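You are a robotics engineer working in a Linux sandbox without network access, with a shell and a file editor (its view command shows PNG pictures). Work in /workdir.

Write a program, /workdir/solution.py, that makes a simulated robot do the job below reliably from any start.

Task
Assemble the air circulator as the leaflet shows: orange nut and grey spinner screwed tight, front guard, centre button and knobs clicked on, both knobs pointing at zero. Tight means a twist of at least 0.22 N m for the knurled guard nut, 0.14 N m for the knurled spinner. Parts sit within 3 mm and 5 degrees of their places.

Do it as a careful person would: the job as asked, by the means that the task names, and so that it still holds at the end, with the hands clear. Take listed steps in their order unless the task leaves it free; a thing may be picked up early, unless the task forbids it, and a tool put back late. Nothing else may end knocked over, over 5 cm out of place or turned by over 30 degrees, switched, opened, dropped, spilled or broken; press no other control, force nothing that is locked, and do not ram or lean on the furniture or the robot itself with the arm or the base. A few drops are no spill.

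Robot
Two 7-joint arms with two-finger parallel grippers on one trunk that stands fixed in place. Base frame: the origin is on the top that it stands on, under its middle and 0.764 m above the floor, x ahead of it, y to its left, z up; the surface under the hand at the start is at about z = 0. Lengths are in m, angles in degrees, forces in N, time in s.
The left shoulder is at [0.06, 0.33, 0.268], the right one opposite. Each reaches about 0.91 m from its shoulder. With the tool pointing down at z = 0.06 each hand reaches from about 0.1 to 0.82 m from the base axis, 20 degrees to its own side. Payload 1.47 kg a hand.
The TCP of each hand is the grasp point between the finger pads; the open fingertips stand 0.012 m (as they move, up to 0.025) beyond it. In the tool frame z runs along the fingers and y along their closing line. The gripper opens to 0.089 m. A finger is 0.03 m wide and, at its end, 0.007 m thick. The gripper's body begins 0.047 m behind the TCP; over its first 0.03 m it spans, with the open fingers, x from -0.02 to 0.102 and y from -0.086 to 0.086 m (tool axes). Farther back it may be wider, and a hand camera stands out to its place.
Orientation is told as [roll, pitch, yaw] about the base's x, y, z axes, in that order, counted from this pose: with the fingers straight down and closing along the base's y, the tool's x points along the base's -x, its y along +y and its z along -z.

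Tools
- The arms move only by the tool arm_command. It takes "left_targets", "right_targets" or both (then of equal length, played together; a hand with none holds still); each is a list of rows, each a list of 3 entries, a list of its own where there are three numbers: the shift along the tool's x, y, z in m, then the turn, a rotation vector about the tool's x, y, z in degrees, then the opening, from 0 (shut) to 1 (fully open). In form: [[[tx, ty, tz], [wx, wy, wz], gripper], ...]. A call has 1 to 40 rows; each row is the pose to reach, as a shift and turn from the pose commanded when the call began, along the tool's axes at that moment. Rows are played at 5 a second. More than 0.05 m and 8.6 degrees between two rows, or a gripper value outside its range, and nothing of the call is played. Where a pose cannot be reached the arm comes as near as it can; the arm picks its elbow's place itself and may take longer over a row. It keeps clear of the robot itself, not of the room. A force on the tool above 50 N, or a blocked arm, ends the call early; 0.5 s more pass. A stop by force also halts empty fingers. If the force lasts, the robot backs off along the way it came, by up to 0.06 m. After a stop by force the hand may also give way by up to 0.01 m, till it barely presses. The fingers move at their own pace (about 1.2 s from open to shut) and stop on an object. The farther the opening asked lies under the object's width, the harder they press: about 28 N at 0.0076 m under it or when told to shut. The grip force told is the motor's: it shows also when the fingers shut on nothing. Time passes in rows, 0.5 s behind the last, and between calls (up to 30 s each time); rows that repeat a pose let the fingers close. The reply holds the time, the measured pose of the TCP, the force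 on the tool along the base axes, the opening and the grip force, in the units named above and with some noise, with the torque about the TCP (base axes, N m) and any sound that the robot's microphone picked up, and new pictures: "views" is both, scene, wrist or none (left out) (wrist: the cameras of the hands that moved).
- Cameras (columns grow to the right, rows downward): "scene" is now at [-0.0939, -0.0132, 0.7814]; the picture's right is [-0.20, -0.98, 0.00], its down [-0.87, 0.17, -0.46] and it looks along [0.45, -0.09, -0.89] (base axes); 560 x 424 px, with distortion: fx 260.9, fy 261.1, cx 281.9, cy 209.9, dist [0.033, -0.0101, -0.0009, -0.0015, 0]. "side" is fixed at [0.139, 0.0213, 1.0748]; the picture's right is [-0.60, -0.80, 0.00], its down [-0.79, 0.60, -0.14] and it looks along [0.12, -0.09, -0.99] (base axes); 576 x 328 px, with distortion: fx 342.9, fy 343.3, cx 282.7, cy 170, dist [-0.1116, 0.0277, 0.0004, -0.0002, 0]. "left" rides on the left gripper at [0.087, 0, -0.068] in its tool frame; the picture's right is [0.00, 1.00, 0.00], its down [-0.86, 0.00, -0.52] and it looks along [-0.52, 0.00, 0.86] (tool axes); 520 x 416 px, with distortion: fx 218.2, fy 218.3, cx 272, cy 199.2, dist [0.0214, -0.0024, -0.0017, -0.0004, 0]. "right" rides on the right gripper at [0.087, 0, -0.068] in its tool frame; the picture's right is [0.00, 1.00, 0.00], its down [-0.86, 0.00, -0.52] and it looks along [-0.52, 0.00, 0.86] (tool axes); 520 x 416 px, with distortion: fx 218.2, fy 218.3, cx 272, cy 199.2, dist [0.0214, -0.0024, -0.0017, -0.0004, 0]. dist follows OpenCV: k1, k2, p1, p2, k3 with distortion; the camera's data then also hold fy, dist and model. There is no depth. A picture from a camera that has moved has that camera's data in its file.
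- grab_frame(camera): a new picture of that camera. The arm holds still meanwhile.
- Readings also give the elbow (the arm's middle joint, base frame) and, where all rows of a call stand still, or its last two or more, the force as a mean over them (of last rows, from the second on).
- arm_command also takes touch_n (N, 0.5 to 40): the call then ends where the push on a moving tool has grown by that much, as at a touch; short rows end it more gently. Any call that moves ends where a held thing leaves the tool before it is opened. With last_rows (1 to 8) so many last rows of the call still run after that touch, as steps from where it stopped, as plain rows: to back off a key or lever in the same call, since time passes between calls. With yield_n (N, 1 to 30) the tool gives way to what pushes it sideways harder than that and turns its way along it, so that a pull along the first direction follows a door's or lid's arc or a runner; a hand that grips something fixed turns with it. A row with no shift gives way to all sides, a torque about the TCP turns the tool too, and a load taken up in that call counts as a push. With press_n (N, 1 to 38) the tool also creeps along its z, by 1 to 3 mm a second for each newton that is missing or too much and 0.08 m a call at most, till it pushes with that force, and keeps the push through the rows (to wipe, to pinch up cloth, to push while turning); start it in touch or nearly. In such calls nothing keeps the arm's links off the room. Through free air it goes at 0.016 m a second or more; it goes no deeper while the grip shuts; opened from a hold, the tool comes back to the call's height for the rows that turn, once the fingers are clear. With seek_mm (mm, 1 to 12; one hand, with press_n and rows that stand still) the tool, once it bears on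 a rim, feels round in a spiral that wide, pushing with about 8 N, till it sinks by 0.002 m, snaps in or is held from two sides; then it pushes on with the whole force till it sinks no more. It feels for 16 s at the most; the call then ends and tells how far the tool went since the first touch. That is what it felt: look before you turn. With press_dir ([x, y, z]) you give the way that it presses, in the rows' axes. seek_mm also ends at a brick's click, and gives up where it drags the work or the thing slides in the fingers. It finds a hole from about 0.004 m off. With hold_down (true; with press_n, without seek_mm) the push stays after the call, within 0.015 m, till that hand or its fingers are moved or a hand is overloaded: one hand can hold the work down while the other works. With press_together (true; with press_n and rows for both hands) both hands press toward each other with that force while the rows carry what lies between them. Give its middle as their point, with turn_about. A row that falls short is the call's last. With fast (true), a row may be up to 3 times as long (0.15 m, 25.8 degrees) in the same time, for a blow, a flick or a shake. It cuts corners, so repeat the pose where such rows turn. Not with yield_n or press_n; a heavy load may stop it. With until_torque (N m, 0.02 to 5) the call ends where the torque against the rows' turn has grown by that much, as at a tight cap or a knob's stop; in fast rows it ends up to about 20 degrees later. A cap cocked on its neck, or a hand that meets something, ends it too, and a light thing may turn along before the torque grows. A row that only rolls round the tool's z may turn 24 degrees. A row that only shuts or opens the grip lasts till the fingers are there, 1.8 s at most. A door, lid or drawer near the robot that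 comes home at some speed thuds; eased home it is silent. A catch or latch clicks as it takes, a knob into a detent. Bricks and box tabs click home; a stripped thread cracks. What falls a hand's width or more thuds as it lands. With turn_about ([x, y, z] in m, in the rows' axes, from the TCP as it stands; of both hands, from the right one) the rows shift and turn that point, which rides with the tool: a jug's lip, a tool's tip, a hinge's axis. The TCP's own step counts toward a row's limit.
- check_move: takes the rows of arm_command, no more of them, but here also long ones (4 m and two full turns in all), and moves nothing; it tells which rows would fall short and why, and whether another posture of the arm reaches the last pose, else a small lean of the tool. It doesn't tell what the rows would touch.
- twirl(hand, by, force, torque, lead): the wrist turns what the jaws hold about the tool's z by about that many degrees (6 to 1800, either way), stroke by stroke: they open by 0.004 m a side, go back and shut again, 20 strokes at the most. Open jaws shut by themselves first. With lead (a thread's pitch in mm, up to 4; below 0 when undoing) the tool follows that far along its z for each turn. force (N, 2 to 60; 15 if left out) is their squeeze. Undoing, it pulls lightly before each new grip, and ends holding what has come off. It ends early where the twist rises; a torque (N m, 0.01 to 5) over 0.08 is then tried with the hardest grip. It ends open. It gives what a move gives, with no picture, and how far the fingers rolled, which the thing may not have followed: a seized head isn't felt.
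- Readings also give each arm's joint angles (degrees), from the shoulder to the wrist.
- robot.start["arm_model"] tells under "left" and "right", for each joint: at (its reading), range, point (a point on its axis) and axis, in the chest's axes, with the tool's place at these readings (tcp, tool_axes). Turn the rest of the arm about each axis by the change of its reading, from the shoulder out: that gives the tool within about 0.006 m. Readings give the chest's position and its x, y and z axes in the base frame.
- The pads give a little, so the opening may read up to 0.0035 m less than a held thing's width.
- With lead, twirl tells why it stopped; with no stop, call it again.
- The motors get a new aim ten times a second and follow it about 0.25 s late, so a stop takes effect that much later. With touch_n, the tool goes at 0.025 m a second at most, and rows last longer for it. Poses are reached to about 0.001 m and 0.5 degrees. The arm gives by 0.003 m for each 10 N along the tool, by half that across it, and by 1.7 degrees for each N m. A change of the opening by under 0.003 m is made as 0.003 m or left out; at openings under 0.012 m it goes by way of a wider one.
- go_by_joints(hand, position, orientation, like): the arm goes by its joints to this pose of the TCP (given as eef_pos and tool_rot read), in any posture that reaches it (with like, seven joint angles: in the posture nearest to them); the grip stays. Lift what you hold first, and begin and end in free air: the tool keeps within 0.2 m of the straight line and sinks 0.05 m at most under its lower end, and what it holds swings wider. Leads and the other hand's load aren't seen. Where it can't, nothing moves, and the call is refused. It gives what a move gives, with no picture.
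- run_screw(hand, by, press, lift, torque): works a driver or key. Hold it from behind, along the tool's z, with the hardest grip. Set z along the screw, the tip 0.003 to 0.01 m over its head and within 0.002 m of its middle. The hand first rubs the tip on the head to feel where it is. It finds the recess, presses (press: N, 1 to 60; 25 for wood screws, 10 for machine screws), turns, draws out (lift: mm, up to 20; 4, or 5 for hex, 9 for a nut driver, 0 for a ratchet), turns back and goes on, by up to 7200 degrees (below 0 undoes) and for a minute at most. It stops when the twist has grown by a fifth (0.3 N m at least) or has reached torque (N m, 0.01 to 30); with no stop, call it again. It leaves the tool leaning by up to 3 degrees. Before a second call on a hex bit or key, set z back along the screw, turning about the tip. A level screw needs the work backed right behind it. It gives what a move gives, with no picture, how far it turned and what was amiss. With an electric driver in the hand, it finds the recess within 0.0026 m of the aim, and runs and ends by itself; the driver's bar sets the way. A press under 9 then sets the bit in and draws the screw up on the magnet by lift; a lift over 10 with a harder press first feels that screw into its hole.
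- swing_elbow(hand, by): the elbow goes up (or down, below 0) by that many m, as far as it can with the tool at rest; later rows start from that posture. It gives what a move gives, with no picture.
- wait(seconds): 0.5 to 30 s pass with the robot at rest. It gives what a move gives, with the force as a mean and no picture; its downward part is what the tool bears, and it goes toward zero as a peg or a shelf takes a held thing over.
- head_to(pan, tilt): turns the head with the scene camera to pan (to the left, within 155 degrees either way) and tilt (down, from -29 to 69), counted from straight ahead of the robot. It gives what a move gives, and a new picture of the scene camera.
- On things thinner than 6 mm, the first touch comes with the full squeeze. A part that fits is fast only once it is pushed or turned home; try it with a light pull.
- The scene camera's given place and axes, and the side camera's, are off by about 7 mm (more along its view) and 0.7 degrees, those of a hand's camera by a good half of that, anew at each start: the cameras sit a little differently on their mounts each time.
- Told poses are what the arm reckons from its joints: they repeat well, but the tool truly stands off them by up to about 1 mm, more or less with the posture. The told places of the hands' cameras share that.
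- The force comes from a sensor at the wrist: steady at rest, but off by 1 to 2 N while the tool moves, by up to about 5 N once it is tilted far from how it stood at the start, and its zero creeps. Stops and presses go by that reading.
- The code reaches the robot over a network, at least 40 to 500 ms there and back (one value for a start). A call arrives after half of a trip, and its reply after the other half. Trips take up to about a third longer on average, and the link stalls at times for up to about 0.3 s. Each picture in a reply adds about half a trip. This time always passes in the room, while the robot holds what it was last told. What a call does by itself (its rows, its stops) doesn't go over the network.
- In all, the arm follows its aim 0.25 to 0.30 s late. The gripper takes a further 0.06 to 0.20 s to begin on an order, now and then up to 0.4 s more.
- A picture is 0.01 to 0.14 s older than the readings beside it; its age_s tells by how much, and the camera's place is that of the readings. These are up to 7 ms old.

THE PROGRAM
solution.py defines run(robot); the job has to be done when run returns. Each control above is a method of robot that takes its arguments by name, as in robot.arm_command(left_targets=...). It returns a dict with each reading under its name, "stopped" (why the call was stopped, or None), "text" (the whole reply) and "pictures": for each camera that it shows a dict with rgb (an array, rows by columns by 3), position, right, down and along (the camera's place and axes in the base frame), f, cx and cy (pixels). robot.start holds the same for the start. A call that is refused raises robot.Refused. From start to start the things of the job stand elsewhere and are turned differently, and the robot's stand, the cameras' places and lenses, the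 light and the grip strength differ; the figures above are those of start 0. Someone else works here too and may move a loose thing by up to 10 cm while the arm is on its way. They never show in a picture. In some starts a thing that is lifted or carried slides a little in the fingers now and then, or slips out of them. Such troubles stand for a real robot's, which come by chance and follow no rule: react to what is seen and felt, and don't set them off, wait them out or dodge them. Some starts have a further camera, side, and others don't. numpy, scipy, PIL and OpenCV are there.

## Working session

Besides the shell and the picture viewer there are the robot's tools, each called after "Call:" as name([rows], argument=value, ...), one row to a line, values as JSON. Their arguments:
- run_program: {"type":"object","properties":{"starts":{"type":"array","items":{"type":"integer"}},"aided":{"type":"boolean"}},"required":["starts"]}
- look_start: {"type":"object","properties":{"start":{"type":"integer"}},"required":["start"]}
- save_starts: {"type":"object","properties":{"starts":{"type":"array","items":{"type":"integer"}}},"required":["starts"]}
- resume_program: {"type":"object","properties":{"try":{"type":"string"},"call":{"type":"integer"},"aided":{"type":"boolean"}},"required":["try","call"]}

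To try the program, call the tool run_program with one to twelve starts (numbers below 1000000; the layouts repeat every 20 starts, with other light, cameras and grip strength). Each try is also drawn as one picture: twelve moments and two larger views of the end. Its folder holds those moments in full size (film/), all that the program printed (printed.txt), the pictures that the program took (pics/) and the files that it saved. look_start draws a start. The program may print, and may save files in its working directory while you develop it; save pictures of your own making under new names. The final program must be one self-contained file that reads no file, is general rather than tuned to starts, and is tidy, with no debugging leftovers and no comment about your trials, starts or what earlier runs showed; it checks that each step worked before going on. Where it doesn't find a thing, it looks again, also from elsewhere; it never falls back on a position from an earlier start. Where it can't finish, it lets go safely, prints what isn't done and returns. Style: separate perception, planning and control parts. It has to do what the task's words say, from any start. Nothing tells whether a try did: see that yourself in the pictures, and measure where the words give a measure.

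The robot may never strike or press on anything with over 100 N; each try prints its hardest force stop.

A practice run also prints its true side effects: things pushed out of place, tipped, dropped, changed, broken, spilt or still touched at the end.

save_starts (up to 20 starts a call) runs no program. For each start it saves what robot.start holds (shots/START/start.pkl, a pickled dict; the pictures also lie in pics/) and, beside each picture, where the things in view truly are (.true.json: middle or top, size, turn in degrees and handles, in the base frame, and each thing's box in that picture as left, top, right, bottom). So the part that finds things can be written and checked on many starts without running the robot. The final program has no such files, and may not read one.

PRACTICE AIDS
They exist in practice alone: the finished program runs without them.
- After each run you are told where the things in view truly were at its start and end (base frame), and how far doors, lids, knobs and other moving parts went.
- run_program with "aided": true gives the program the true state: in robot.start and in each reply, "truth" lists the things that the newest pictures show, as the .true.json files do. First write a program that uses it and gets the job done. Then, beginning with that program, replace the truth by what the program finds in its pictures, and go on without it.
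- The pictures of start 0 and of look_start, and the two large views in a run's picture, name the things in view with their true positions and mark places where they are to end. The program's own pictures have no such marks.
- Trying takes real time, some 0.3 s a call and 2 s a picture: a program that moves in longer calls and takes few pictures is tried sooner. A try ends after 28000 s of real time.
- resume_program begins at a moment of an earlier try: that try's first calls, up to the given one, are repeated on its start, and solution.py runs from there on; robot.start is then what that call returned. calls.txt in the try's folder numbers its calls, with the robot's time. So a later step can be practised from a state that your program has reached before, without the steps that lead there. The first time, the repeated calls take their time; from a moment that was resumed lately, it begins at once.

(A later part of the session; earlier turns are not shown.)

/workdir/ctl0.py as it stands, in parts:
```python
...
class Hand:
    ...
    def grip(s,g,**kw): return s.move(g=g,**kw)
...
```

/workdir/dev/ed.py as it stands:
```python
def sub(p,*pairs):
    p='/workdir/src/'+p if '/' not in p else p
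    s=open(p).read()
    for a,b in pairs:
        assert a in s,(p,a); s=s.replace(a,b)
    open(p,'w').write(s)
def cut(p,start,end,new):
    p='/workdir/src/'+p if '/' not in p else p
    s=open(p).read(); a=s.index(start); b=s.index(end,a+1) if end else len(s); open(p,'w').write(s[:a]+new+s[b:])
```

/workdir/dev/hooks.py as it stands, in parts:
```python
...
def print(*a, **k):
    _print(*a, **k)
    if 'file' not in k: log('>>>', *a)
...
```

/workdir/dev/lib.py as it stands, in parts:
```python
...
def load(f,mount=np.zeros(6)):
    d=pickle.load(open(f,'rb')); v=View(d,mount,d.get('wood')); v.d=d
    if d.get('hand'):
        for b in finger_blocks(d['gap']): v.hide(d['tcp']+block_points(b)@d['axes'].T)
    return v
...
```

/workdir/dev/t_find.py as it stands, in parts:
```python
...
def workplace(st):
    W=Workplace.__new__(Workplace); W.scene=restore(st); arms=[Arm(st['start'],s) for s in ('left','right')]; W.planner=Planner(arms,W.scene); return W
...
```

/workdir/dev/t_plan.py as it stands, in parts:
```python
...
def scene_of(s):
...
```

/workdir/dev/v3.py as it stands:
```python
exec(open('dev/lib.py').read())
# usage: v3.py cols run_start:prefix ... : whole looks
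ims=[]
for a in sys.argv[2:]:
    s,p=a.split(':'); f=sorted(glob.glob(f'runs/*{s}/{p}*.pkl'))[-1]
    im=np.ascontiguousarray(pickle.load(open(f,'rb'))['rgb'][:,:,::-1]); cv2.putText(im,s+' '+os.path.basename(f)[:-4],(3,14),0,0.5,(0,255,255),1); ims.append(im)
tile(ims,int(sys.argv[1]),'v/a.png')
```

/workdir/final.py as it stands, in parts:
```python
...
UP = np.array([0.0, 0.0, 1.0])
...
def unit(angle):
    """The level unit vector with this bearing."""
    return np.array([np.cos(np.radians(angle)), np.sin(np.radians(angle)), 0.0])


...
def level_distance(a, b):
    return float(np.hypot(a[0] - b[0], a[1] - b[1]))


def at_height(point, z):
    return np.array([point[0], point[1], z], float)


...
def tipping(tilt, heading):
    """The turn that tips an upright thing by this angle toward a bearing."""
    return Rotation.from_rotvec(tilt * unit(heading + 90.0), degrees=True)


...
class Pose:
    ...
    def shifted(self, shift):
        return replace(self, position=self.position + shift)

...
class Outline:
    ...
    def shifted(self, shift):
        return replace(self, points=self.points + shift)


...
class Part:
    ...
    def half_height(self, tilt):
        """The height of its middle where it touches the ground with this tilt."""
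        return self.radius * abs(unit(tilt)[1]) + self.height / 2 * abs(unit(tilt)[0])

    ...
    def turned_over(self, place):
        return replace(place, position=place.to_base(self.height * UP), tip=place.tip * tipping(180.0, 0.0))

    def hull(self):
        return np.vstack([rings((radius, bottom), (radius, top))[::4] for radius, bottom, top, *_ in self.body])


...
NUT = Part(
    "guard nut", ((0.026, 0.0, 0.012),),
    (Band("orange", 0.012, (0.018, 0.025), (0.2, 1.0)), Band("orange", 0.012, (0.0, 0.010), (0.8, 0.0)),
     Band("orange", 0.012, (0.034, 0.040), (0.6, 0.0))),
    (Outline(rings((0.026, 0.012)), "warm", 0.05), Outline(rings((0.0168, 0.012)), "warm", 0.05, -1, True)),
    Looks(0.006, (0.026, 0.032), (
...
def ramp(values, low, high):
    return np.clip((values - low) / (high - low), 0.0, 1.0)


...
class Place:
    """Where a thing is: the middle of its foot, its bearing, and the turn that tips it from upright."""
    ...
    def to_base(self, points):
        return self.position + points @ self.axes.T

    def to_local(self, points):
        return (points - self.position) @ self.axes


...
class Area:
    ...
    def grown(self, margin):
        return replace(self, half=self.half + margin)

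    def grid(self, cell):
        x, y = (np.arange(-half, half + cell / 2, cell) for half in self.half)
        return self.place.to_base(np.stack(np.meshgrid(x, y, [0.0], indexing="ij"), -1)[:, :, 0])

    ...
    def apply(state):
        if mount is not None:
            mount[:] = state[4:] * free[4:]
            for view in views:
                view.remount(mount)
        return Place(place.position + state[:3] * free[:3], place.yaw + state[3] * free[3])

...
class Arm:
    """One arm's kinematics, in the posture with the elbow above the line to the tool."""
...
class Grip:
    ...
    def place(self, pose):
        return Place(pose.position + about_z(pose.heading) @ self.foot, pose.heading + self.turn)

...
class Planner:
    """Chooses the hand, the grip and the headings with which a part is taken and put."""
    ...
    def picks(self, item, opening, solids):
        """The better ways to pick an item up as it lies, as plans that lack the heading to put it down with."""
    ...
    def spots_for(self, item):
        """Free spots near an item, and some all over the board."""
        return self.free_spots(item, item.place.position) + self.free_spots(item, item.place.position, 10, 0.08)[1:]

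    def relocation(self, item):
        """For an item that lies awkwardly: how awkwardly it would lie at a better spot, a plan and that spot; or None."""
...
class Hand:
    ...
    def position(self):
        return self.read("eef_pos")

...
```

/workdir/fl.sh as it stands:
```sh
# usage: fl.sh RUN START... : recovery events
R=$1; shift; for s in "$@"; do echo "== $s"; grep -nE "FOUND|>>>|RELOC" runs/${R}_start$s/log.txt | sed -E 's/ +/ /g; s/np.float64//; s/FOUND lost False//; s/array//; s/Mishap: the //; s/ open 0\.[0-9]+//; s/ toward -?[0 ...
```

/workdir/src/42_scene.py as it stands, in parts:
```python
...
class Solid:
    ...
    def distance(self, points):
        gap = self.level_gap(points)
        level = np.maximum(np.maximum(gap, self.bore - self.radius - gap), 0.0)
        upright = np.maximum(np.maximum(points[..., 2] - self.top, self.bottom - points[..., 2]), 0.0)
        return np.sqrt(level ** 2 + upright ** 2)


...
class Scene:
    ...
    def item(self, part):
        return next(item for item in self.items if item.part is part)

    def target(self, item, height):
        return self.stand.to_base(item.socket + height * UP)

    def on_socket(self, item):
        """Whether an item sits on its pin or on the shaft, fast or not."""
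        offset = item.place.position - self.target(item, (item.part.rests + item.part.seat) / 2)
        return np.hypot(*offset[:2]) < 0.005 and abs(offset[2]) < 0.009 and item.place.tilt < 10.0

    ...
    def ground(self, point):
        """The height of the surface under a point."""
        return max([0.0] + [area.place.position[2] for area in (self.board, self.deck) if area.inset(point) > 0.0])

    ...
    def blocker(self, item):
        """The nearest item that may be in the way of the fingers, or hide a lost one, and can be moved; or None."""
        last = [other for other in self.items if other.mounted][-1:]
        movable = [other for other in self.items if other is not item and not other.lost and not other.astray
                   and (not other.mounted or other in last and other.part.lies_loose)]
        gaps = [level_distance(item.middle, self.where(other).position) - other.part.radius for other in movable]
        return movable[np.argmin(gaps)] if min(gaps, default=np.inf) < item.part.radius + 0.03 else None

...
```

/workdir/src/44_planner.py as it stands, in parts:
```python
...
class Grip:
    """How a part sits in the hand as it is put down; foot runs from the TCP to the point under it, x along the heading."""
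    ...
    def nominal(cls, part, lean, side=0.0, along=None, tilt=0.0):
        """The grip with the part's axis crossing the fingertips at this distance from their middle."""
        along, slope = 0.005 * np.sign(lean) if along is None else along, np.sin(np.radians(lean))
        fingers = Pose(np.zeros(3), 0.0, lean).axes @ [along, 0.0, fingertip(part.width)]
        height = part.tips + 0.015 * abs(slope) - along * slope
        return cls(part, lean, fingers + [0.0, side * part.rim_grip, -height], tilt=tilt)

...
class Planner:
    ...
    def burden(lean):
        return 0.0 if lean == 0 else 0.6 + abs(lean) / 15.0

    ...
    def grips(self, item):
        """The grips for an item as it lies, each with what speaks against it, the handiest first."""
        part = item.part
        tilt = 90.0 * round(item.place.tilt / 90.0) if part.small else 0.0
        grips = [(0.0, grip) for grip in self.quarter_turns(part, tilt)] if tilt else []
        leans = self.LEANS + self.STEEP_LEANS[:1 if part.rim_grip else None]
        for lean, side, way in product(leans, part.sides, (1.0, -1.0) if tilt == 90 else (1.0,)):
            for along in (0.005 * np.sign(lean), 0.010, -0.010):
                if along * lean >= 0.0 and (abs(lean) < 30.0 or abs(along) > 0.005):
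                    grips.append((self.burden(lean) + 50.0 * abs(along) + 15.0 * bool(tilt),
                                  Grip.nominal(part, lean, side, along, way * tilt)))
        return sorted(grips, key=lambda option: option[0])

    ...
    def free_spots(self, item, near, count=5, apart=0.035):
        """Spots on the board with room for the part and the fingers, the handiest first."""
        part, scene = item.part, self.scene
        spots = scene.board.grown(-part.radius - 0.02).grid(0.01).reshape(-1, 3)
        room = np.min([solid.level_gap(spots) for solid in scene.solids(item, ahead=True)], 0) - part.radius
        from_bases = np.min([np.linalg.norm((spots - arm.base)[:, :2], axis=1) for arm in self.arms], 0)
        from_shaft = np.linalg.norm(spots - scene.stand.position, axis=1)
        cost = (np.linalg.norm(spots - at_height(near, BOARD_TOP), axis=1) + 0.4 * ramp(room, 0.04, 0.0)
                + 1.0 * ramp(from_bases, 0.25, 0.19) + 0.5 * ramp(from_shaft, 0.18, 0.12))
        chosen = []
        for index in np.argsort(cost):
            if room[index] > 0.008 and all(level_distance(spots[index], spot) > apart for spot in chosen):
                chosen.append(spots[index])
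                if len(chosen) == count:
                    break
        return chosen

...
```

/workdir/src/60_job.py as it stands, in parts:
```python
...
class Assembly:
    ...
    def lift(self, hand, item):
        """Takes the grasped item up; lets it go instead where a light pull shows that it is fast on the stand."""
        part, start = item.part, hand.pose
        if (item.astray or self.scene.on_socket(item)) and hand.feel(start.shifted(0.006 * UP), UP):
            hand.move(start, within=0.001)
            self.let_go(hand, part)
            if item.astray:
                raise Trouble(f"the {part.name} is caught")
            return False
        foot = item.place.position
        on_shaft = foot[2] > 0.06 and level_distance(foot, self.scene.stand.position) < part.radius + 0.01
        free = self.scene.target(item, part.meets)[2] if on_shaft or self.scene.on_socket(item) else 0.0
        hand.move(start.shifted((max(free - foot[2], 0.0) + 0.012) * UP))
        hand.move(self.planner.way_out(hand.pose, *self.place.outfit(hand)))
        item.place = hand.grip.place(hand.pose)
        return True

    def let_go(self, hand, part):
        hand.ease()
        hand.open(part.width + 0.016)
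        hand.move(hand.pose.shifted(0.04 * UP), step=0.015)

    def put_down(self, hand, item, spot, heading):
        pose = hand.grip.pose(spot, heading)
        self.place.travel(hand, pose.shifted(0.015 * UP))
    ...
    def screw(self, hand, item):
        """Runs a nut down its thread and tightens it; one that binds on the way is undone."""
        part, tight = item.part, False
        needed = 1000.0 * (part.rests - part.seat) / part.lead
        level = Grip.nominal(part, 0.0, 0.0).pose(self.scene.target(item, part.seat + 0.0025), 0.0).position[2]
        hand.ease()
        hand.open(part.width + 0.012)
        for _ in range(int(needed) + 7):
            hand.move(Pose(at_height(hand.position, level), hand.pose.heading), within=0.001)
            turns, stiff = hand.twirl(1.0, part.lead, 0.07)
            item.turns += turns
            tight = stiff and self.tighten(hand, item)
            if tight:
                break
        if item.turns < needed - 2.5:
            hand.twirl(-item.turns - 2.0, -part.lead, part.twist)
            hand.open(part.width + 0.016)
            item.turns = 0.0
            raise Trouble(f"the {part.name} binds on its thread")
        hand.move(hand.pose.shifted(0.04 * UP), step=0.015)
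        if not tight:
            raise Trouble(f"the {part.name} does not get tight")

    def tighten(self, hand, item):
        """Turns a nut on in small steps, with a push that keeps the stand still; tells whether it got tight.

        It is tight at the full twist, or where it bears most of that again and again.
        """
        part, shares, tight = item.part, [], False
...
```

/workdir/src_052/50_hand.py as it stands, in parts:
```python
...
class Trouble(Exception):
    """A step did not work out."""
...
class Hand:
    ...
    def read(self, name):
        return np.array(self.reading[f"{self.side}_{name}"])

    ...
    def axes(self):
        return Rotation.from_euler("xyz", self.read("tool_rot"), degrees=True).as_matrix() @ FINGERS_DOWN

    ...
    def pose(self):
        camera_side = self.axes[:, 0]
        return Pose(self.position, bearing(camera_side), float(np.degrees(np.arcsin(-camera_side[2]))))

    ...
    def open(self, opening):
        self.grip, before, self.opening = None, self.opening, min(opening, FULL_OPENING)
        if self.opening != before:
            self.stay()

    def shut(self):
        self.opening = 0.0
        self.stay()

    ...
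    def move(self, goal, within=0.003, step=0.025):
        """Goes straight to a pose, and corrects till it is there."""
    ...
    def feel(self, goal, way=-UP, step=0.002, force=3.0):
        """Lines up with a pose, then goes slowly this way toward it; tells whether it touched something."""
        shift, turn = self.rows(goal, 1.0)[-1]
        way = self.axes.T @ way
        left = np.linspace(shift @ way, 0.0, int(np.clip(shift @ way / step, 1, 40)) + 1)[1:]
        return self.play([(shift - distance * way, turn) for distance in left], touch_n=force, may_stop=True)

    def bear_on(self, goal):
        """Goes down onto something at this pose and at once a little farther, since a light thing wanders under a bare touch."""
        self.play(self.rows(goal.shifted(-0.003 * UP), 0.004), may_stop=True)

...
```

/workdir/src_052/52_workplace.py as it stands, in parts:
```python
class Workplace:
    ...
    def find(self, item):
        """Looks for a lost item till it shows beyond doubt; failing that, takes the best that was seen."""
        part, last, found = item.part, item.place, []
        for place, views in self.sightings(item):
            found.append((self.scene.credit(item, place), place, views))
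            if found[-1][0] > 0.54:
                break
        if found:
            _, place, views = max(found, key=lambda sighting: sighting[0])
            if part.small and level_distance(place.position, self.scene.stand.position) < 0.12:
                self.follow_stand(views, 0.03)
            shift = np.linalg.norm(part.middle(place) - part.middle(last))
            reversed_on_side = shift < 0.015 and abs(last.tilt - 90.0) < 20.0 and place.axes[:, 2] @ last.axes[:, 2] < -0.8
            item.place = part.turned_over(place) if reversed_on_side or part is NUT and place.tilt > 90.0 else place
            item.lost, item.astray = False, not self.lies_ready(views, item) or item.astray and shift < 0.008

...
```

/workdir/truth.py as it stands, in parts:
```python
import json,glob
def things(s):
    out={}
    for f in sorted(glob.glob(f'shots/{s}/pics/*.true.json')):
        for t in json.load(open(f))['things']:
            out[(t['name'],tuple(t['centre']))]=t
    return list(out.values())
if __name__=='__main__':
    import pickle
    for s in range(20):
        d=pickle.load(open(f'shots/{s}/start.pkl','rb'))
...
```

View /workdir/v/a.png

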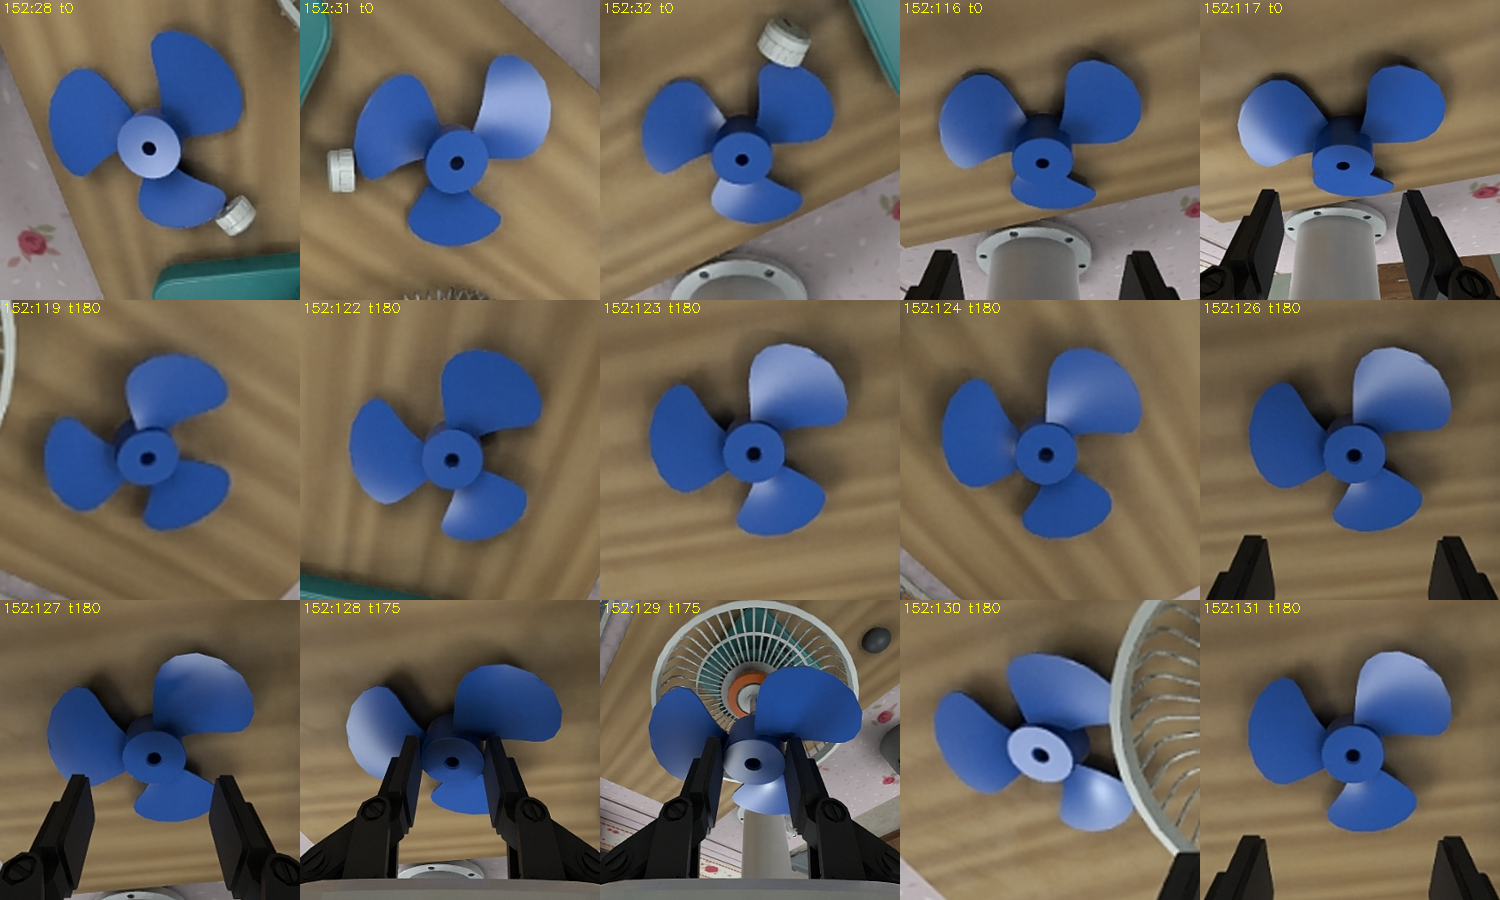

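```bash
cd /workdir; cat > /tmp/e.py <<'EOF'
exec(open('dev/ed.py').read())
sub('src/52_workplace.py',
("""            reversed_on_side = shift < 0.015 and abs(last.tilt - 90.0) < 20.0 and place.axes[:, 2] @ last.axes[:, 2] < -0.8
            item.place = part.turned_over(place) if reversed_on_side or part is NUT and place.tilt > 90.0 else place
""","""            ends_alike = part is NUT or shift < 0.015 and max(abs(last.tilt - 90.0), abs(place.tilt - 90.0)) < 20.0
            item.place = part.turned_over(place) if ends_alike and place.axes[:, 2] @ last.axes[:, 2] < 0.0 else place
"""))
sub('src/60_job.py',
("""        part, start = item.part, hand.pose
        if (item.astray or self.scene.on_socket(item)) and hand.feel(start.shifted(0.006 * UP), UP):
            hand.move(start, within=0.001)
            self.let_go(hand, part)
""","""        part, start = item.part, hand.pose
        if (item.astray or self.scene.on_socket(item)) and hand.holds_fast():
            self.let_go(hand, part)
"""),
("""        foot = item.place.position
        on_shaft = foot[2] > 0.06 and level_distance(foot, self.scene.stand.position) < part.radius + 0.01
""","""        foot = at_height(item.place.position, item.place.to_base(part.hull())[:, 2].min())
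        on_shaft = foot[2] > 0.06 and level_distance(foot, self.scene.stand.position) < part.radius + 0.01
"""),
("""        hand.move(hand.pose.shifted(0.04 * UP), step=0.015)
        if not tight:
            raise Trouble(f"the {part.name} does not get tight")
""","""        if not tight:
            hand.shut()
            if not hand.holds_fast():    # only one of its ends takes the thread
                item.place, item.astray = part.turned_over(Place(self.scene.target(item, part.seat))), True
            self.let_go(hand, part)
            raise Trouble(f"the {part.name} does not get tight")
        hand.move(hand.pose.shifted(0.04 * UP), step=0.015)
"""))
sub('src/50_hand.py',
("""    def bear_on(self, goal):
""","""    def holds_fast(self):
        \"\"\"Tries what the fingers are shut on with a light pull, and goes back; tells whether it stayed.\"\"\"
        start = self.pose
        fast = self.feel(start.shifted(0.006 * UP), UP)
        self.move(start, within=0.001)
        return fast

    def bear_on(self, goal):
"""))
EOF
python /tmp/e.py; for s in 160 156 161 159 162; do echo == $s; grep -nE "FOUND|>>>|RELOC|INJECT|STATE" runs/060_start$s/log.txt | sed -E 's/ +/ /g; s/np.float64//; s/array//' | tail -12 | cut -c1-150; done; for s in 142 148; do tail -2 runs/051_start$s/printed.txt | cut -c1-200; done
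```

```text
== 160
345: STATE 299
501: STATE 448
558: STATE 497
582: INJECT spinner
585:>>> Mishap: the spinner was dropped on purpose.
587: STATE 519
625: FOUND lost False astray True spinner [ 0.3331 -0.1468 0.1119] tilt 172 toward 67 q0.77 err [ 0.1 -0.8 -0.1] true tilt 180
626: RELOC spinner None
627:>>> Moving the rotor to get at the spinner.
783: FOUND lost True astray True rotor [ 0.31 -0.1098 0.131 ] tilt 0 toward 0 q0.00 err [4. 0.2 0. ] true tilt 0
784:>>> Mishap: the rotor is nowhere to be seen.
790:>>> Not done: the rotor is not mounted; the spinner is not mounted; the front guard is not mounted; the centre button is not mounted.
== 156
1457: FOUND lost False astray False front guard [ 0.3075 -0.2317 0.168 ] tilt 0 toward 0 q0.00 err [-0.5 -0.7 0. ] true tilt 0
1458: STATE 1030
1472:>>> Mishap: the motor stand does not show as it should.
1473: STATE 1042
1508: FOUND lost False astray False front guard [ 0.3076 -0.2314 0.168 ] tilt 0 toward 0 q0.00 err [-0.4 -0.4 0. ] true tilt 0
1509: STATE 1058
1523:>>> Mishap: the motor stand does not show as it should.
1524: STATE 1070
1559: FOUND lost False astray False front guard [ 0.3075 -0.2317 0.168 ] tilt 0 toward 0 q0.00 err [-0.5 -0.7 0. ] true tilt 0
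1560: STATE 1086
1574:>>> Mishap: the motor stand does not show as it should.
1580:>>> Not done: a knob is fast but does not point at zero; the front guard is not mounted; the centre button is not mounted.
== 161
666:>>> Mishap: the rear guard was dropped on purpose.
668: STATE 511
706: FOUND lost False astray True rear guard [0.4036 0.1814 0.0492] tilt 12 toward 74 q0.96 err [0.6 2.4 2.2] true tilt 11
707: RELOC rear guard None
708:>>> Moving the rotor to get at the rear guard.
729: FOUND lost False astray True rotor [0.2751 0.2327 0.022 ] tilt 0 toward 0 q0.93 err [ 3.1 5.7 -0. ] true tilt 0
730: RELOC rotor ((0.0), 'left lean 0.0 swing 0.0 tilt 0.0 open 0.060 pick 340 put 0 cost 0.5', ([0.315, 0.341, 0.009]))
746: STATE 561
784: FOUND lost False astray True rear guard [0.4083 0.1812 0.0493] tilt 12 toward 76 q0.96 err [1.3 2.2 2.3] true tilt 11
785: RELOC rear guard None
786:>>> Mishap: the rear guard is out of reach.
793:>>> Not done: the rear guard is not mounted; the guard nut is not mounted; the rotor is not mounted; the spinner is not mounted; the front guard i
== 159
291:>>> Mishap: no hand can bring the knob to the stand.
292: STATE 178
327: FOUND lost False astray False knob [0.3449 0.2229 0.0175] tilt 0 toward 0 q0.91 err [-2.1 0.9 -0.5] true tilt 0
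328: STATE 194
329: RELOC knob None
331:>>> Mishap: no hand can bring the knob to the stand.
332: STATE 194
367: FOUND lost False astray False knob [0.345 0.2227 0.0175] tilt 0 toward 0 q0.88 err [-2. 0.7 -0.5] true tilt 0
368: STATE 210
369: RELOC knob None
371:>>> Mishap: no hand can bring the knob to the stand.
378:>>> Not done: the knob is not mounted; the knob is not mounted; the rear guard is not mounted; the guard nut is not mounted; the rotor is not moun
== 162
1318:>>> Mishap: no hand can bring the centre button to the stand.
1319: STATE 995
1350: FOUND lost False astray False centre button [ 0.2644 -0.015 0.0165] tilt 0 toward 0 q0.74 err [ 0.4 0. -0.5] true tilt 0
1351: STATE 1011
1352: RELOC centre button None
1354:>>> Mishap: no hand can bring the centre button to the stand.
1355: STATE 1011
1386: FOUND lost False astray False centre button [ 0.2643 -0.015 0.0165] tilt 0 toward 0 q0.73 err [ 0.3 0. -0.5] true tilt 0
1387: STATE 1027
1388: RELOC centre button None
1390:>>> Mishap: no hand can bring the centre button to the stand.
1399:>>> Not done: the centre button is not mounted.
Not done: the centre button is not mounted.
cpu 94 real 2542 calls 681 looks 130
Not done: the rotor is not mounted; the spinner is not mounted; the front guard is not mounted; the centre button is not mounted.
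cpu 158 real 1985 calls 704 looks 151
```

```bash
cd /workdir; for s in 160 161 159 162; do ls runs/060_start$s | grep -E "look_round" | tail -50 | awk -F_ '{print $1"_"$2}' | tr '\n' ' '; echo; done
```

```text
067_spinner 068_spinner 069_spinner 070_spinner 071_spinner 072_spinner 073_rotor 074_rotor 075_rotor 076_rotor 077_rotor 078_rotor 079_rotor 080_rotor 081_rotor 092_rotor 093_rotor 094_rotor 
023_knob 024_knob 025_rotor 026_rotor 027_rotor 028_rotor 029_rotor 030_rotor 032_knob 033_knob 034_knob 035_knob 036_knob 037_knob 039_knob 040_knob 041_knob 042_knob 043_knob 044_knob 046_knob 047_knob 048_knob 049_knob 050_knob 051_knob 052_rotor 053_rotor 054_rotor 055_rotor 056_rotor 057_rotor 093_rear 094_rear 095_rear 096_rear 097_rear 098_rear 099_rotor 100_rotor 101_rotor 102_rotor 103_rotor 104_rotor 106_rear 107_rear 108_rear 109_rear 110_rear 111_rear 
022_knob 023_knob 024_knob 025_knob 026_knob 027_knob 028_knob 029_knob 030_knob 031_knob 032_knob 033_knob 034_knob 035_knob 036_knob 037_knob 038_knob 039_knob 040_knob 041_knob 042_knob 043_knob 044_knob 045_knob 046_knob 047_knob 048_knob 049_knob 050_knob 051_knob 052_knob 053_knob 054_knob 055_knob 056_knob 057_knob 
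093_rotor 094_rotor 096_rotor 097_rotor 098_rotor 099_rotor 100_rotor 101_rotor 113_spinner 114_spinner 115_spinner 116_spinner 117_spinner 118_spinner 138_centre 139_centre 140_centre 141_centre 142_centre 143_centre 144_centre 145_centre 146_centre 147_centre 148_centre 149_centre 150_centre 151_centre 152_centre 153_centre 154_centre 155_centre 156_centre 157_centre 158_centre 159_centre 160_centre 161_centre 162_centre 163_centre 164_centre 165_centre 166_centre 167_centre 168_centre 169_centre 170_centre 171_centre 172_centre 173_centre 
```

```bash
cd /workdir; python dev/v3.py 3 060_start160:073 060_start160:074 060_start161:106 060_start161:107 060_start159:052 060_start162:168
```

```text
(no output)
```

View /workdir/v/a.png

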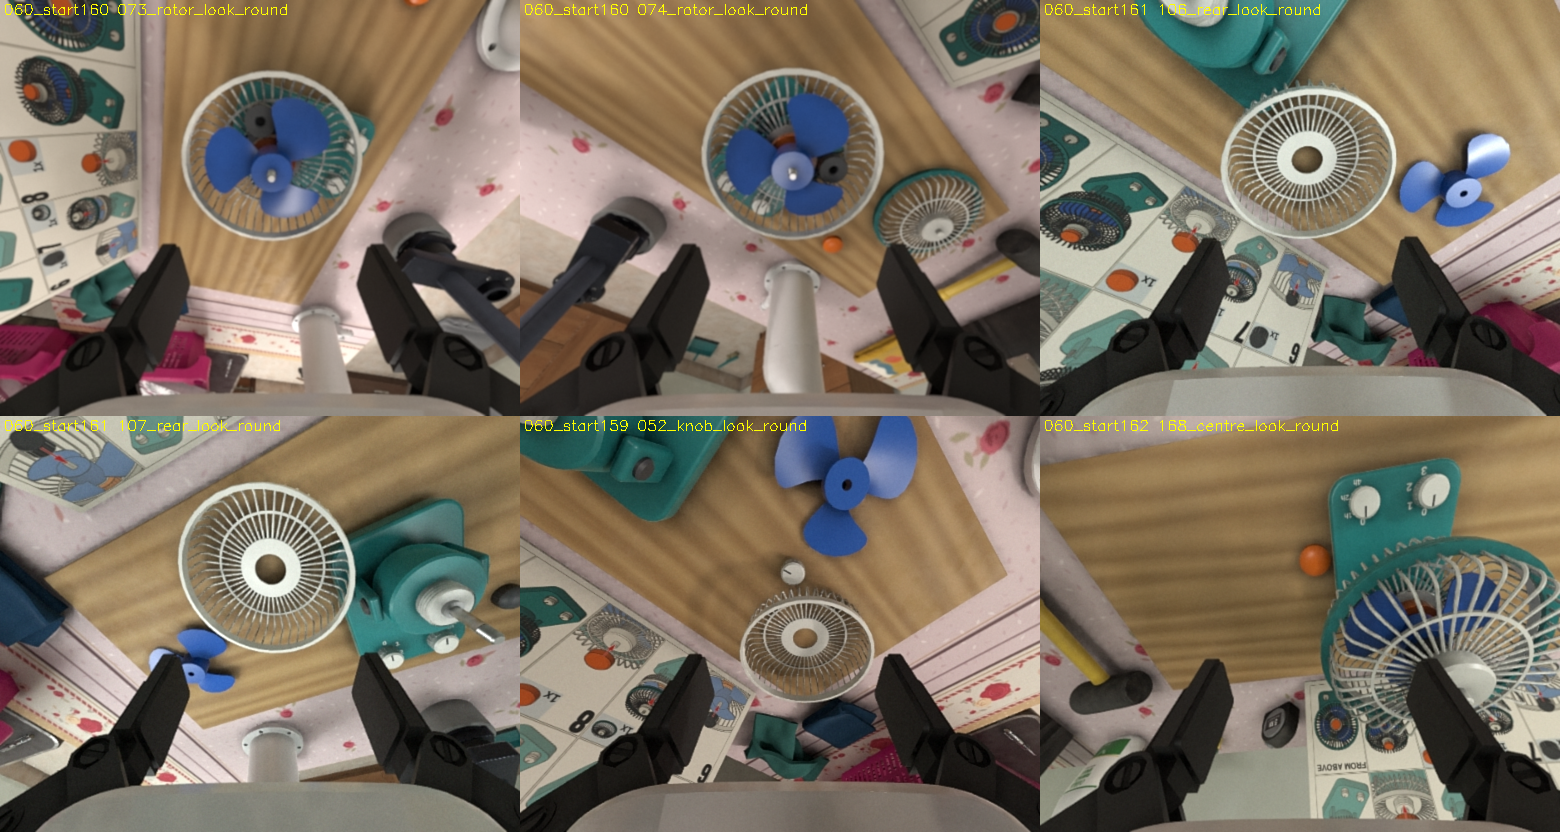

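```bash
cd /workdir; cat > dev/t_reloc.py <<'EOF'
# usage: t_reloc.py RUN STATE ITEM [x y z tilt toward] : why a relocation fails
_a=__import__('sys').argv; __name__='x'; exec(open('dev/t_find.py').read())
st=pickle.load(open(f'runs/{_a[1]}/state_{_a[2]}.pkl','rb')); W=workplace(st); sc=W.scene; P=W.planner; item=sc.items[int(_a[3])]; part=item.part; item.astray=True; item.lost=False
def pl(p): return None if p is None else f'{p.arm.side} lean {p.grip.lean} swing {p.grip.swing} tilt {p.grip.tilt} open {p.opening:.3f} pick {p.pick_heading:.0f} put {p.put_heading} cost {p.cost:.1f}'
print(part.name,item.place.position*1e3,item.place.tilt,'stand',sc.stand.position*1e3,sc.stand.yaw,'board',sc.board.place.position*1e3,sc.board.place.yaw)
solids=sc.solids(item); bottom = item.place.to_base(part.hull())[:, 2].min(); higher = [s for s in solids if s.top > bottom + 0.005]
for o in (part.opening,part.width+0.009): print(o,[pl(p) for p in P.picks(item,o,higher)][:3])
print('spots',np.array(P.spots_for(item))*1e3)
r=P.relocation(item); print(r and (r[0],pl(r[1]),r[2]*1e3)); b=sc.blocker(item); print('blocker',b and b.part.name)
EOF
python dev/t_reloc.py 060_start161 561 2; python dev/t_reloc.py 060_start159 210 0; python dev/t_reloc.py 060_start162 1027 7
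```

```text
rear guard [402.31 176.76  26.69] 11.97451916426212 stand [349.44  51.18   9.  ] 0.055842695381237525 board [336.  52.   9.] 0.0
0.03 ['left lean 0.0 swing 0.0 tilt 0.0 open 0.030 pick 270 put None cost 0.1', 'left lean 0.0 swing 0.0 tilt 0.0 open 0.030 pick 60 put None cost 0.2', 'left lean 0.0 swing 0.0 tilt 0.0 open 0.030 pick 270 put None cost 0.6']
0.013499999999999998 ['left lean 0.0 swing 0.0 tilt 0.0 open 0.013 pick 270 put None cost 0.1', 'left lean 0.0 swing 0.0 tilt 0.0 open 0.013 pick 60 put None cost 0.2', 'left lean 0.0 swing 0.0 tilt 0.0 open 0.013 pick 270 put None cost 0.6']
spots []
None
blocker None
knob [344.98 222.72   9.  ] 0.0 stand [350.38  30.26   9.  ] -0.9942027073906621 board [338.  32.   9.] 0.0
0.05 []
0.0355 []
spots [[ 461.5  177.5    9. ]
 [ 341.5  217.5    9. ]
 [ 421.5  167.5    9. ]
 [ 301.5  377.5    9. ]
 [ 361.5  187.5    9. ]
 [ 341.5  217.5    9. ]
 [ 301.5  377.5    9. ]
 [ 461.5 -112.5    9. ]
 [ 201.5  -72.5    9. ]
 [ 201.5  117.5    9. ]
 [ 301.5 -142.5    9. ]
 [ 291.5  287.5    9. ]
 [ 381.5  147.5    9. ]
 [ 461.5   97.5    9. ]]
None
blocker rear guard
centre button [264.32 -14.95   9.  ] 0.0 stand [312.16  69.43   9.  ] 0.20536620324181137 board [300.69  70.8    9.  ] 0.7690247297286987
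0.06 []
0.0465 []
spots [[ 222.2   -88.62    9.  ]
 [ 191.93  -69.02    9.  ]
 [ 262.46 -108.08    9.  ]
 [ 302.59 -117.54    9.  ]
 [ 232.73 -128.48    9.  ]
 [ 302.59 -117.54    9.  ]
 [ 382.32  -96.47    9.  ]
 [ 273.67 -197.93    9.  ]
 [ 363.39 -176.73    9.  ]
 [ 334.47 -257.12    9.  ]
 [ 297.63  252.43    9.  ]
 [ 424.19 -235.92    9.  ]
 [ 387.89  233.64    9.  ]
 [ 356.82  313.23    9.  ]]
None
blocker None
```

```bash
cd /workdir; cat dev/t_plan2.py; cat runs/05[0-2]*/log.txt runs/049*/log.txt runs/060*/log.txt | grep -c FOUND
```

```text
import sys; A=sys.argv[1:]; sys.argv=sys.argv[:1]
src=open('dev/t_plan.py').read().split("if __name__")[0]; exec(src)
def lying(part,xy,tilt,b,sc):
    tip=tipping(tilt,b); mid=at_height(xy,sc.ground(at_height(xy,0))+part.half_height(tilt))
    return Place(mid-tip.apply(part.height/2*UP),tip=tip)
rng=np.random.default_rng(int(A[0]))
for n in range(int(A[1])):
    s=int(rng.integers(20)); st=pickle.load(open(f'shots/{s}/start.pkl','rb')); sc=scene_of(s); P=Planner([Arm(st,'left'),Arm(st,'right')],sc)
    k=int(rng.choice([0,5,5,7,7])); it=sc.items[k]
    for j in sc.items[:k]: j.mounted=True
    while True:
        xy=sc.stand.position+rng.uniform(0.07,0.25)*unit(rng.uniform(0,360))
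        if min(so.distance(at_height(xy,sc.ground(xy)+0.01)) for so in sc.solids(it))>it.part.radius*0.7 and xy[0]>0.15: break
    tilt=float(rng.choice([90,180])); it.place=lying(it.part,xy,tilt,rng.uniform(0,360),sc); it.astray=True
    out=f'{s} {it.part.name[:7]} t{tilt:.0f} at {sc.stand.to_local(xy)[:2]*1e3//1}'; t0=time.time()
    for step in range(5):
        r=P.relocation(it)
        if r is None: out+=' NONE'; break
        c,p,spot=r; g=p.grip; pick=g.pose_on(it.place,p.pick_heading); put=g.pose(spot,p.put_heading)
        low=lambda pose:(pose.position[2]+(hand_points(it.part.width)@pose.axes[2]).min())*1e3
        out+=f' | {p.arm.side[0]} {pick.lean:.0f}>{put.lean:.0f} t{g.tilt:.0f} c{p.cost:.1f} low {low(pick)-sc.ground(it.middle)*1e3:.1f},{low(put)-9:.1f} d{level_distance(spot,it.middle):.2f}'
        if not g.settles: break
        it.place=lying(it.part,spot,g.settles,p.put_heading,sc)
    print(out,'%.0fs'%(time.time()-t0),flush=True)
218
```

```bash
cd /workdir; cat > dev/t_cover.py <<'EOF'
import sys; A=sys.argv[1:]; sys.argv=sys.argv[:1]
exec(open('dev/t_plan.py').read().split("if __name__")[0])
def lying(part,xy,tilt,b,sc):
    tip=tipping(tilt,b); mid=at_height(xy,sc.ground(at_height(xy,0))+part.half_height(tilt))
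    return Place(mid-tip.apply(part.height/2*UP),tip=tip)
rng=np.random.default_rng(int(A[0])); res=Counter()
for n in range(int(A[1])):
    s=int(rng.integers(20)); st=pickle.load(open(f'shots/{s}/start.pkl','rb')); sc=scene_of(s); P=Planner([Arm(st,'left'),Arm(st,'right')],sc)
    k=int(rng.choice([0,1,3,5,5,7,7])); it=sc.items[k]; part=it.part
    for j in sc.items[:k]: j.mounted=True
    tilt=float(rng.choice([0,0,90,180])) if k!=3 else 0.
    while True:
        xy=sc.stand.position+rng.uniform(0.05,0.17)*unit(rng.uniform(0,360)); it.place=lying(part,xy,tilt,rng.uniform(0,360),sc); hull=it.place.to_base(part.hull())+0.0005*UP
        if min(so.distance(hull).min() for so in sc.solids(it))>0 and xy[0]>0.15 and min(so.distance(it.middle) for so in sc.solids(it))>0: break
    it.astray=True; solids=sc.solids(it); bottom=hull[:,2].min(); higher=[so for so in solids if so.top>bottom+0.005]; t0=time.time()
    tier=next((i for i,o in enumerate((part.opening,part.width+0.009)) if P.picks(it,o,higher)),None)
    b=sc.blocker(it); key='ok%d'%tier if tier is not None else 'blocker' if b else 'NONE'; res[key]+=1
    if tier is None: print(n,s,part.name,k,tilt,(sc.stand.to_local(xy)[:2]*1e3).round(),'stand',(sc.stand.position[:2]*1e3).round(),round(sc.stand.yaw),b and b.part.name,'%.0fs'%(time.time()-t0),flush=True)
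print(res)
EOF
(python dev/t_cover.py 1 120 > /tmp/c1.txt &) ; timeout 570 python dev/t_cover.py 2 120 > /tmp/c2.txt; sleep 5; cat /tmp/c1.txt /tmp/c2.txt
```

```text
13 16 centre button 7 0.0 [97.  4.] stand [ 309. -230.] 0 None 5s
18 16 spinner 5 0.0 [-34.  81.] stand [ 309. -230.] 0 rotor 3s
26 7 centre button 7 0.0 [86.  1.] stand [358.  40.] -1 None 5s
31 15 knob 1 90.0 [-156.  -55.] stand [ 377. -135.] -5 None 2s
34 11 centre button 7 0.0 [-71. -17.] stand [ 316. -161.] 0 None 2s
36 19 guard nut 3 0.0 [-52.  45.] stand [353.  30.] 0 rear guard 3s
38 1 spinner 5 180.0 [48. 32.] stand [348.  50.] 0 rotor 4s
39 15 centre button 7 180.0 [-53.  39.] stand [ 377. -135.] -5 None 5s
41 0 spinner 5 180.0 [-62.  14.] stand [ 310. -108.] 0 rotor 4s
42 2 spinner 5 90.0 [121.  25.] stand [314.  70.] 0 None 3s
49 16 spinner 5 0.0 [-17.  80.] stand [ 309. -230.] 0 rotor 4s
50 16 guard nut 3 0.0 [-50. -51.] stand [ 309. -230.] 0 rear guard 2s
60 12 guard nut 3 0.0 [-53. -46.] stand [310.  70.] 0 rear guard 3s
61 5 spinner 5 0.0 [75. -4.] stand [360.  42.] 0 rotor 4s
63 0 spinner 5 90.0 [-87.  -7.] stand [ 310. -108.] 0 rotor 3s
66 0 spinner 5 180.0 [-62. -23.] stand [ 310. -108.] 0 rotor 4s
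80 12 guard nut 3 0.0 [-39. -92.] stand [310.  70.] 0 rear guard 4s
85 13 spinner 5 0.0 [-70.  26.] stand [ 400. -198.] -3 rotor 3s
95 10 guard nut 3 0.0 [-76.   3.] stand [ 351. -169.] 1 rear guard 3s
99 7 centre button 7 90.0 [-49. -55.] stand [358.  40.] -1 None 3s
102 14 centre button 7 0.0 [-68.  84.] stand [310. -30.] 0 None 4s
106 18 centre button 7 90.0 [-77. -44.] stand [380. 155.] 76 None 3s
107 8 knob 0 90.0 [-18.  93.] stand [327. -73.] 6 rotor 3s
2 14 spinner 5 90.0 [-103.   83.] stand [310. -30.] 0 None 3s
3 13 guard nut 3 0.0 [ 90. -66.] stand [ 400. -198.] -3 rear guard 3s
7 8 spinner 5 0.0 [-91.  -4.] stand [327. -73.] 6 rotor 3s
9 13 centre button 7 180.0 [-60.  16.] stand [ 400. -198.] -3 None 4s
10 11 spinner 5 90.0 [102. -42.] stand [ 316. -161.] 0 rotor 3s
11 1 spinner 5 180.0 [108. -24.] stand [348.  50.] 0 rotor 5s
15 14 guard nut 3 0.0 [-65. -56.] stand [310. -30.] 0 rear guard 3s
17 19 centre button 7 180.0 [137.  47.] stand [353.  30.] 0 None 5s
18 16 spinner 5 180.0 [-58. -55.] stand [ 309. -230.] 0 rotor 3s
20 11 centre button 7 0.0 [-132. -102.] stand [ 316. -161.] 0 None 2s
21 8 centre button 7 0.0 [-150.  -41.] stand [327. -73.] 6 None 2s
24 2 centre button 7 0.0 [-50. -61.] stand [314.  70.] 0 None 4s
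32 5 spinner 5 0.0 [71. 31.] stand [360.  42.] 0 rotor 4s
38 1 guard nut 3 0.0 [51. 48.] stand [348.  50.] 0 rear guard 3s
39 4 spinner 5 90.0 [-74.  60.] stand [312.  84.] 0 rotor 3s
53 8 knob 0 180.0 [-3. 81.] stand [327. -73.] 6 rotor 4s
55 0 spinner 5 0.0 [80. 12.] stand [ 310. -108.] 0 rotor 4s
62 10 guard nut 3 0.0 [110. -59.] stand [ 351. -169.] 1 rear guard 4s
65 13 knob 1 90.0 [ 76. -34.] stand [ 400. -198.] -3 None 3s
71 6 centre button 7 0.0 [16. 86.] stand [358. -70.] 0 None 5s
80 7 knob 1 90.0 [ 15. -83.] stand [358.  40.] -1 guard nut 3s
91 18 centre button 7 180.0 [-43.  52.] stand [380. 155.] 76 None 5s
94 6 spinner 5 90.0 [71. 26.] stand [358. -70.] 0 rotor 3s
98 10 centre button 7 90.0 [39. 49.] stand [ 351. -169.] 1 None 3s
102 18 knob 0 90.0 [124. -39.] stand [380. 155.] 76 rear guard 3s
107 18 spinner 5 0.0 [ 92. -33.] stand [380. 155.] 76 rotor 4s
108 18 guard nut 3 0.0 [-71.   2.] stand [380. 155.] 76 rear guard 4s
110 13 spinner 5 90.0 [ 32. -83.] stand [ 400. -198.] -3 rotor 3s
115 18 centre button 7 0.0 [ 76. -41.] stand [380. 155.] 76 None 5s
Counter({'ok0': 91, 'blocker': 18, 'NONE': 11})
```

```bash
cd /workdir; cat > /tmp/e.py <<'EOF'
exec(open('dev/ed.py').read())
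sub('src/44_planner.py',
("""            for along in (0.005 * np.sign(lean), 0.010, -0.010):
                if along * lean >= 0.0 and (abs(lean) < 30.0 or abs(along) > 0.005):
                    grips.append((self.burden(lean) + 50.0 * abs(along) + 15.0 * bool(tilt),
                                  Grip.nominal(part, lean, side, along, way * tilt)))
""","""            usual = 0.005 * np.sign(lean)
            for along in sorted({usual, 0.0, 0.010, -0.010}):
                if along * lean >= 0.0 and (abs(lean) < 30.0 or abs(along) > 0.005):
                    grips.append((self.burden(lean) + 50.0 * abs(along) + 200.0 * max(abs(usual) - abs(along), 0.0)
                                  + 15.0 * bool(tilt), Grip.nominal(part, lean, side, along, way * tilt)))
"""),
("""        spots = scene.board.grown(-part.radius - 0.02).grid(0.01).reshape(-1, 3)
""","""        spots = scene.board.grown(-0.7 * part.radius - 0.015).grid(0.01).reshape(-1, 3)
        from_edge = np.min(scene.board.half - np.abs(scene.board.place.to_local(spots)[:, :2]), 1) - part.radius
"""),
("""                + 1.0 * ramp(from_bases, 0.25, 0.19) + 0.5 * ramp(from_shaft, 0.18, 0.12))
""","""                + ramp(from_bases, 0.25, 0.19) + 0.5 * ramp(from_shaft, 0.18, 0.12) + ramp(from_edge, 0.02, -0.01))
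"""))
EOF
python /tmp/e.py; grep -n "class Area" -A32 src/3*.py src/10*.py | cut -d- -f3- | head -40; python dev/t_reloc.py 060_start161 561 2 | tail -12; python dev/t_reloc.py 060_start162 1027 7 | grep -v "^ \["
```

```text
src/31_search.py:30:class Area:
    """A level rectangle."""
    place: Place
    half: np.ndarray

    def grown(self, margin):
        return replace(self, half=self.half + margin)

    def grid(self, cell):
        x, y = (np.arange(-half, half + cell / 2, cell) for half in self.half)
        return self.place.to_base(np.stack(np.meshgrid(x, y, [0.0], indexing="ij"), -1)[:, :, 0])

    def inset(self, points):
        """How far inside the border the points lie."""
        return np.min(self.half - np.abs(self.place.to_local(points)[..., :2]), -1)


def around(point, half):
    return Area(Place(np.asarray(point, float)), np.array([half, half]))


def find_board(views):
    """The kit's board, as the largest patch of its wood on the table; its x points away from the robot."""
    cell = 0.004
    grid = Area(Place(np.array([0.42, 0.0, BOARD_TOP])), np.array([0.40, 0.85])).grid(cell)
    wood = np.max([view.sample(view.map("wood") * view.clear, view.project(grid)) for view in views], 0)
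    patches, count = ndimage.label(ndimage.binary_opening(wood > 0.5, iterations=2))
    if count == 0:
        return None
    largest = patches == np.argmax(np.bincount(patches[patches > 0]))
    middle, size, yaw = cv2.minAreaRect(grid[largest][:, :2].astype(np.float32))
    if size[0] > size[1]:
        size, yaw = size[::-1], yaw + 90.0
rear guard [402.31 176.76  26.69] 11.97451916426212 stand [349.44  51.18   9.  ] 0.055842695381237525 board [336.  52.   9.] 0.0
0.03 ['left lean 0.0 swing 0.0 tilt 0.0 open 0.030 pick 270 put None cost 0.1', 'left lean 0.0 swing 0.0 tilt 0.0 open 0.030 pick 60 put None cost 0.2', 'left lean 0.0 swing 0.0 tilt 0.0 open 0.030 pick 270 put None cost 0.6']
0.013499999999999998 ['left lean 0.0 swing 0.0 tilt 0.0 open 0.013 pick 270 put None cost 0.1', 'left lean 0.0 swing 0.0 tilt 0.0 open 0.013 pick 60 put None cost 0.2', 'left lean 0.0 swing 0.0 tilt 0.0 open 0.013 pick 270 put None cost 0.6']
spots [[411.45 207.45   9.  ]]
(np.float64(0.0012614680594097575), 'left lean 0.0 swing 0.0 tilt 0.0 open 0.030 pick 270 put 300.0 cost 0.2', array([411.45, 207.45,   9.  ]))
blocker None
centre button [264.32 -14.95   9.  ] 0.0 stand [312.16  69.43   9.  ] 0.20536620324181137 board [300.69  70.8    9.  ] 0.7690247297286987
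0.06 []
0.0465 []
spots [[ 211.37  -79.46    9.  ]
None
blocker None
```

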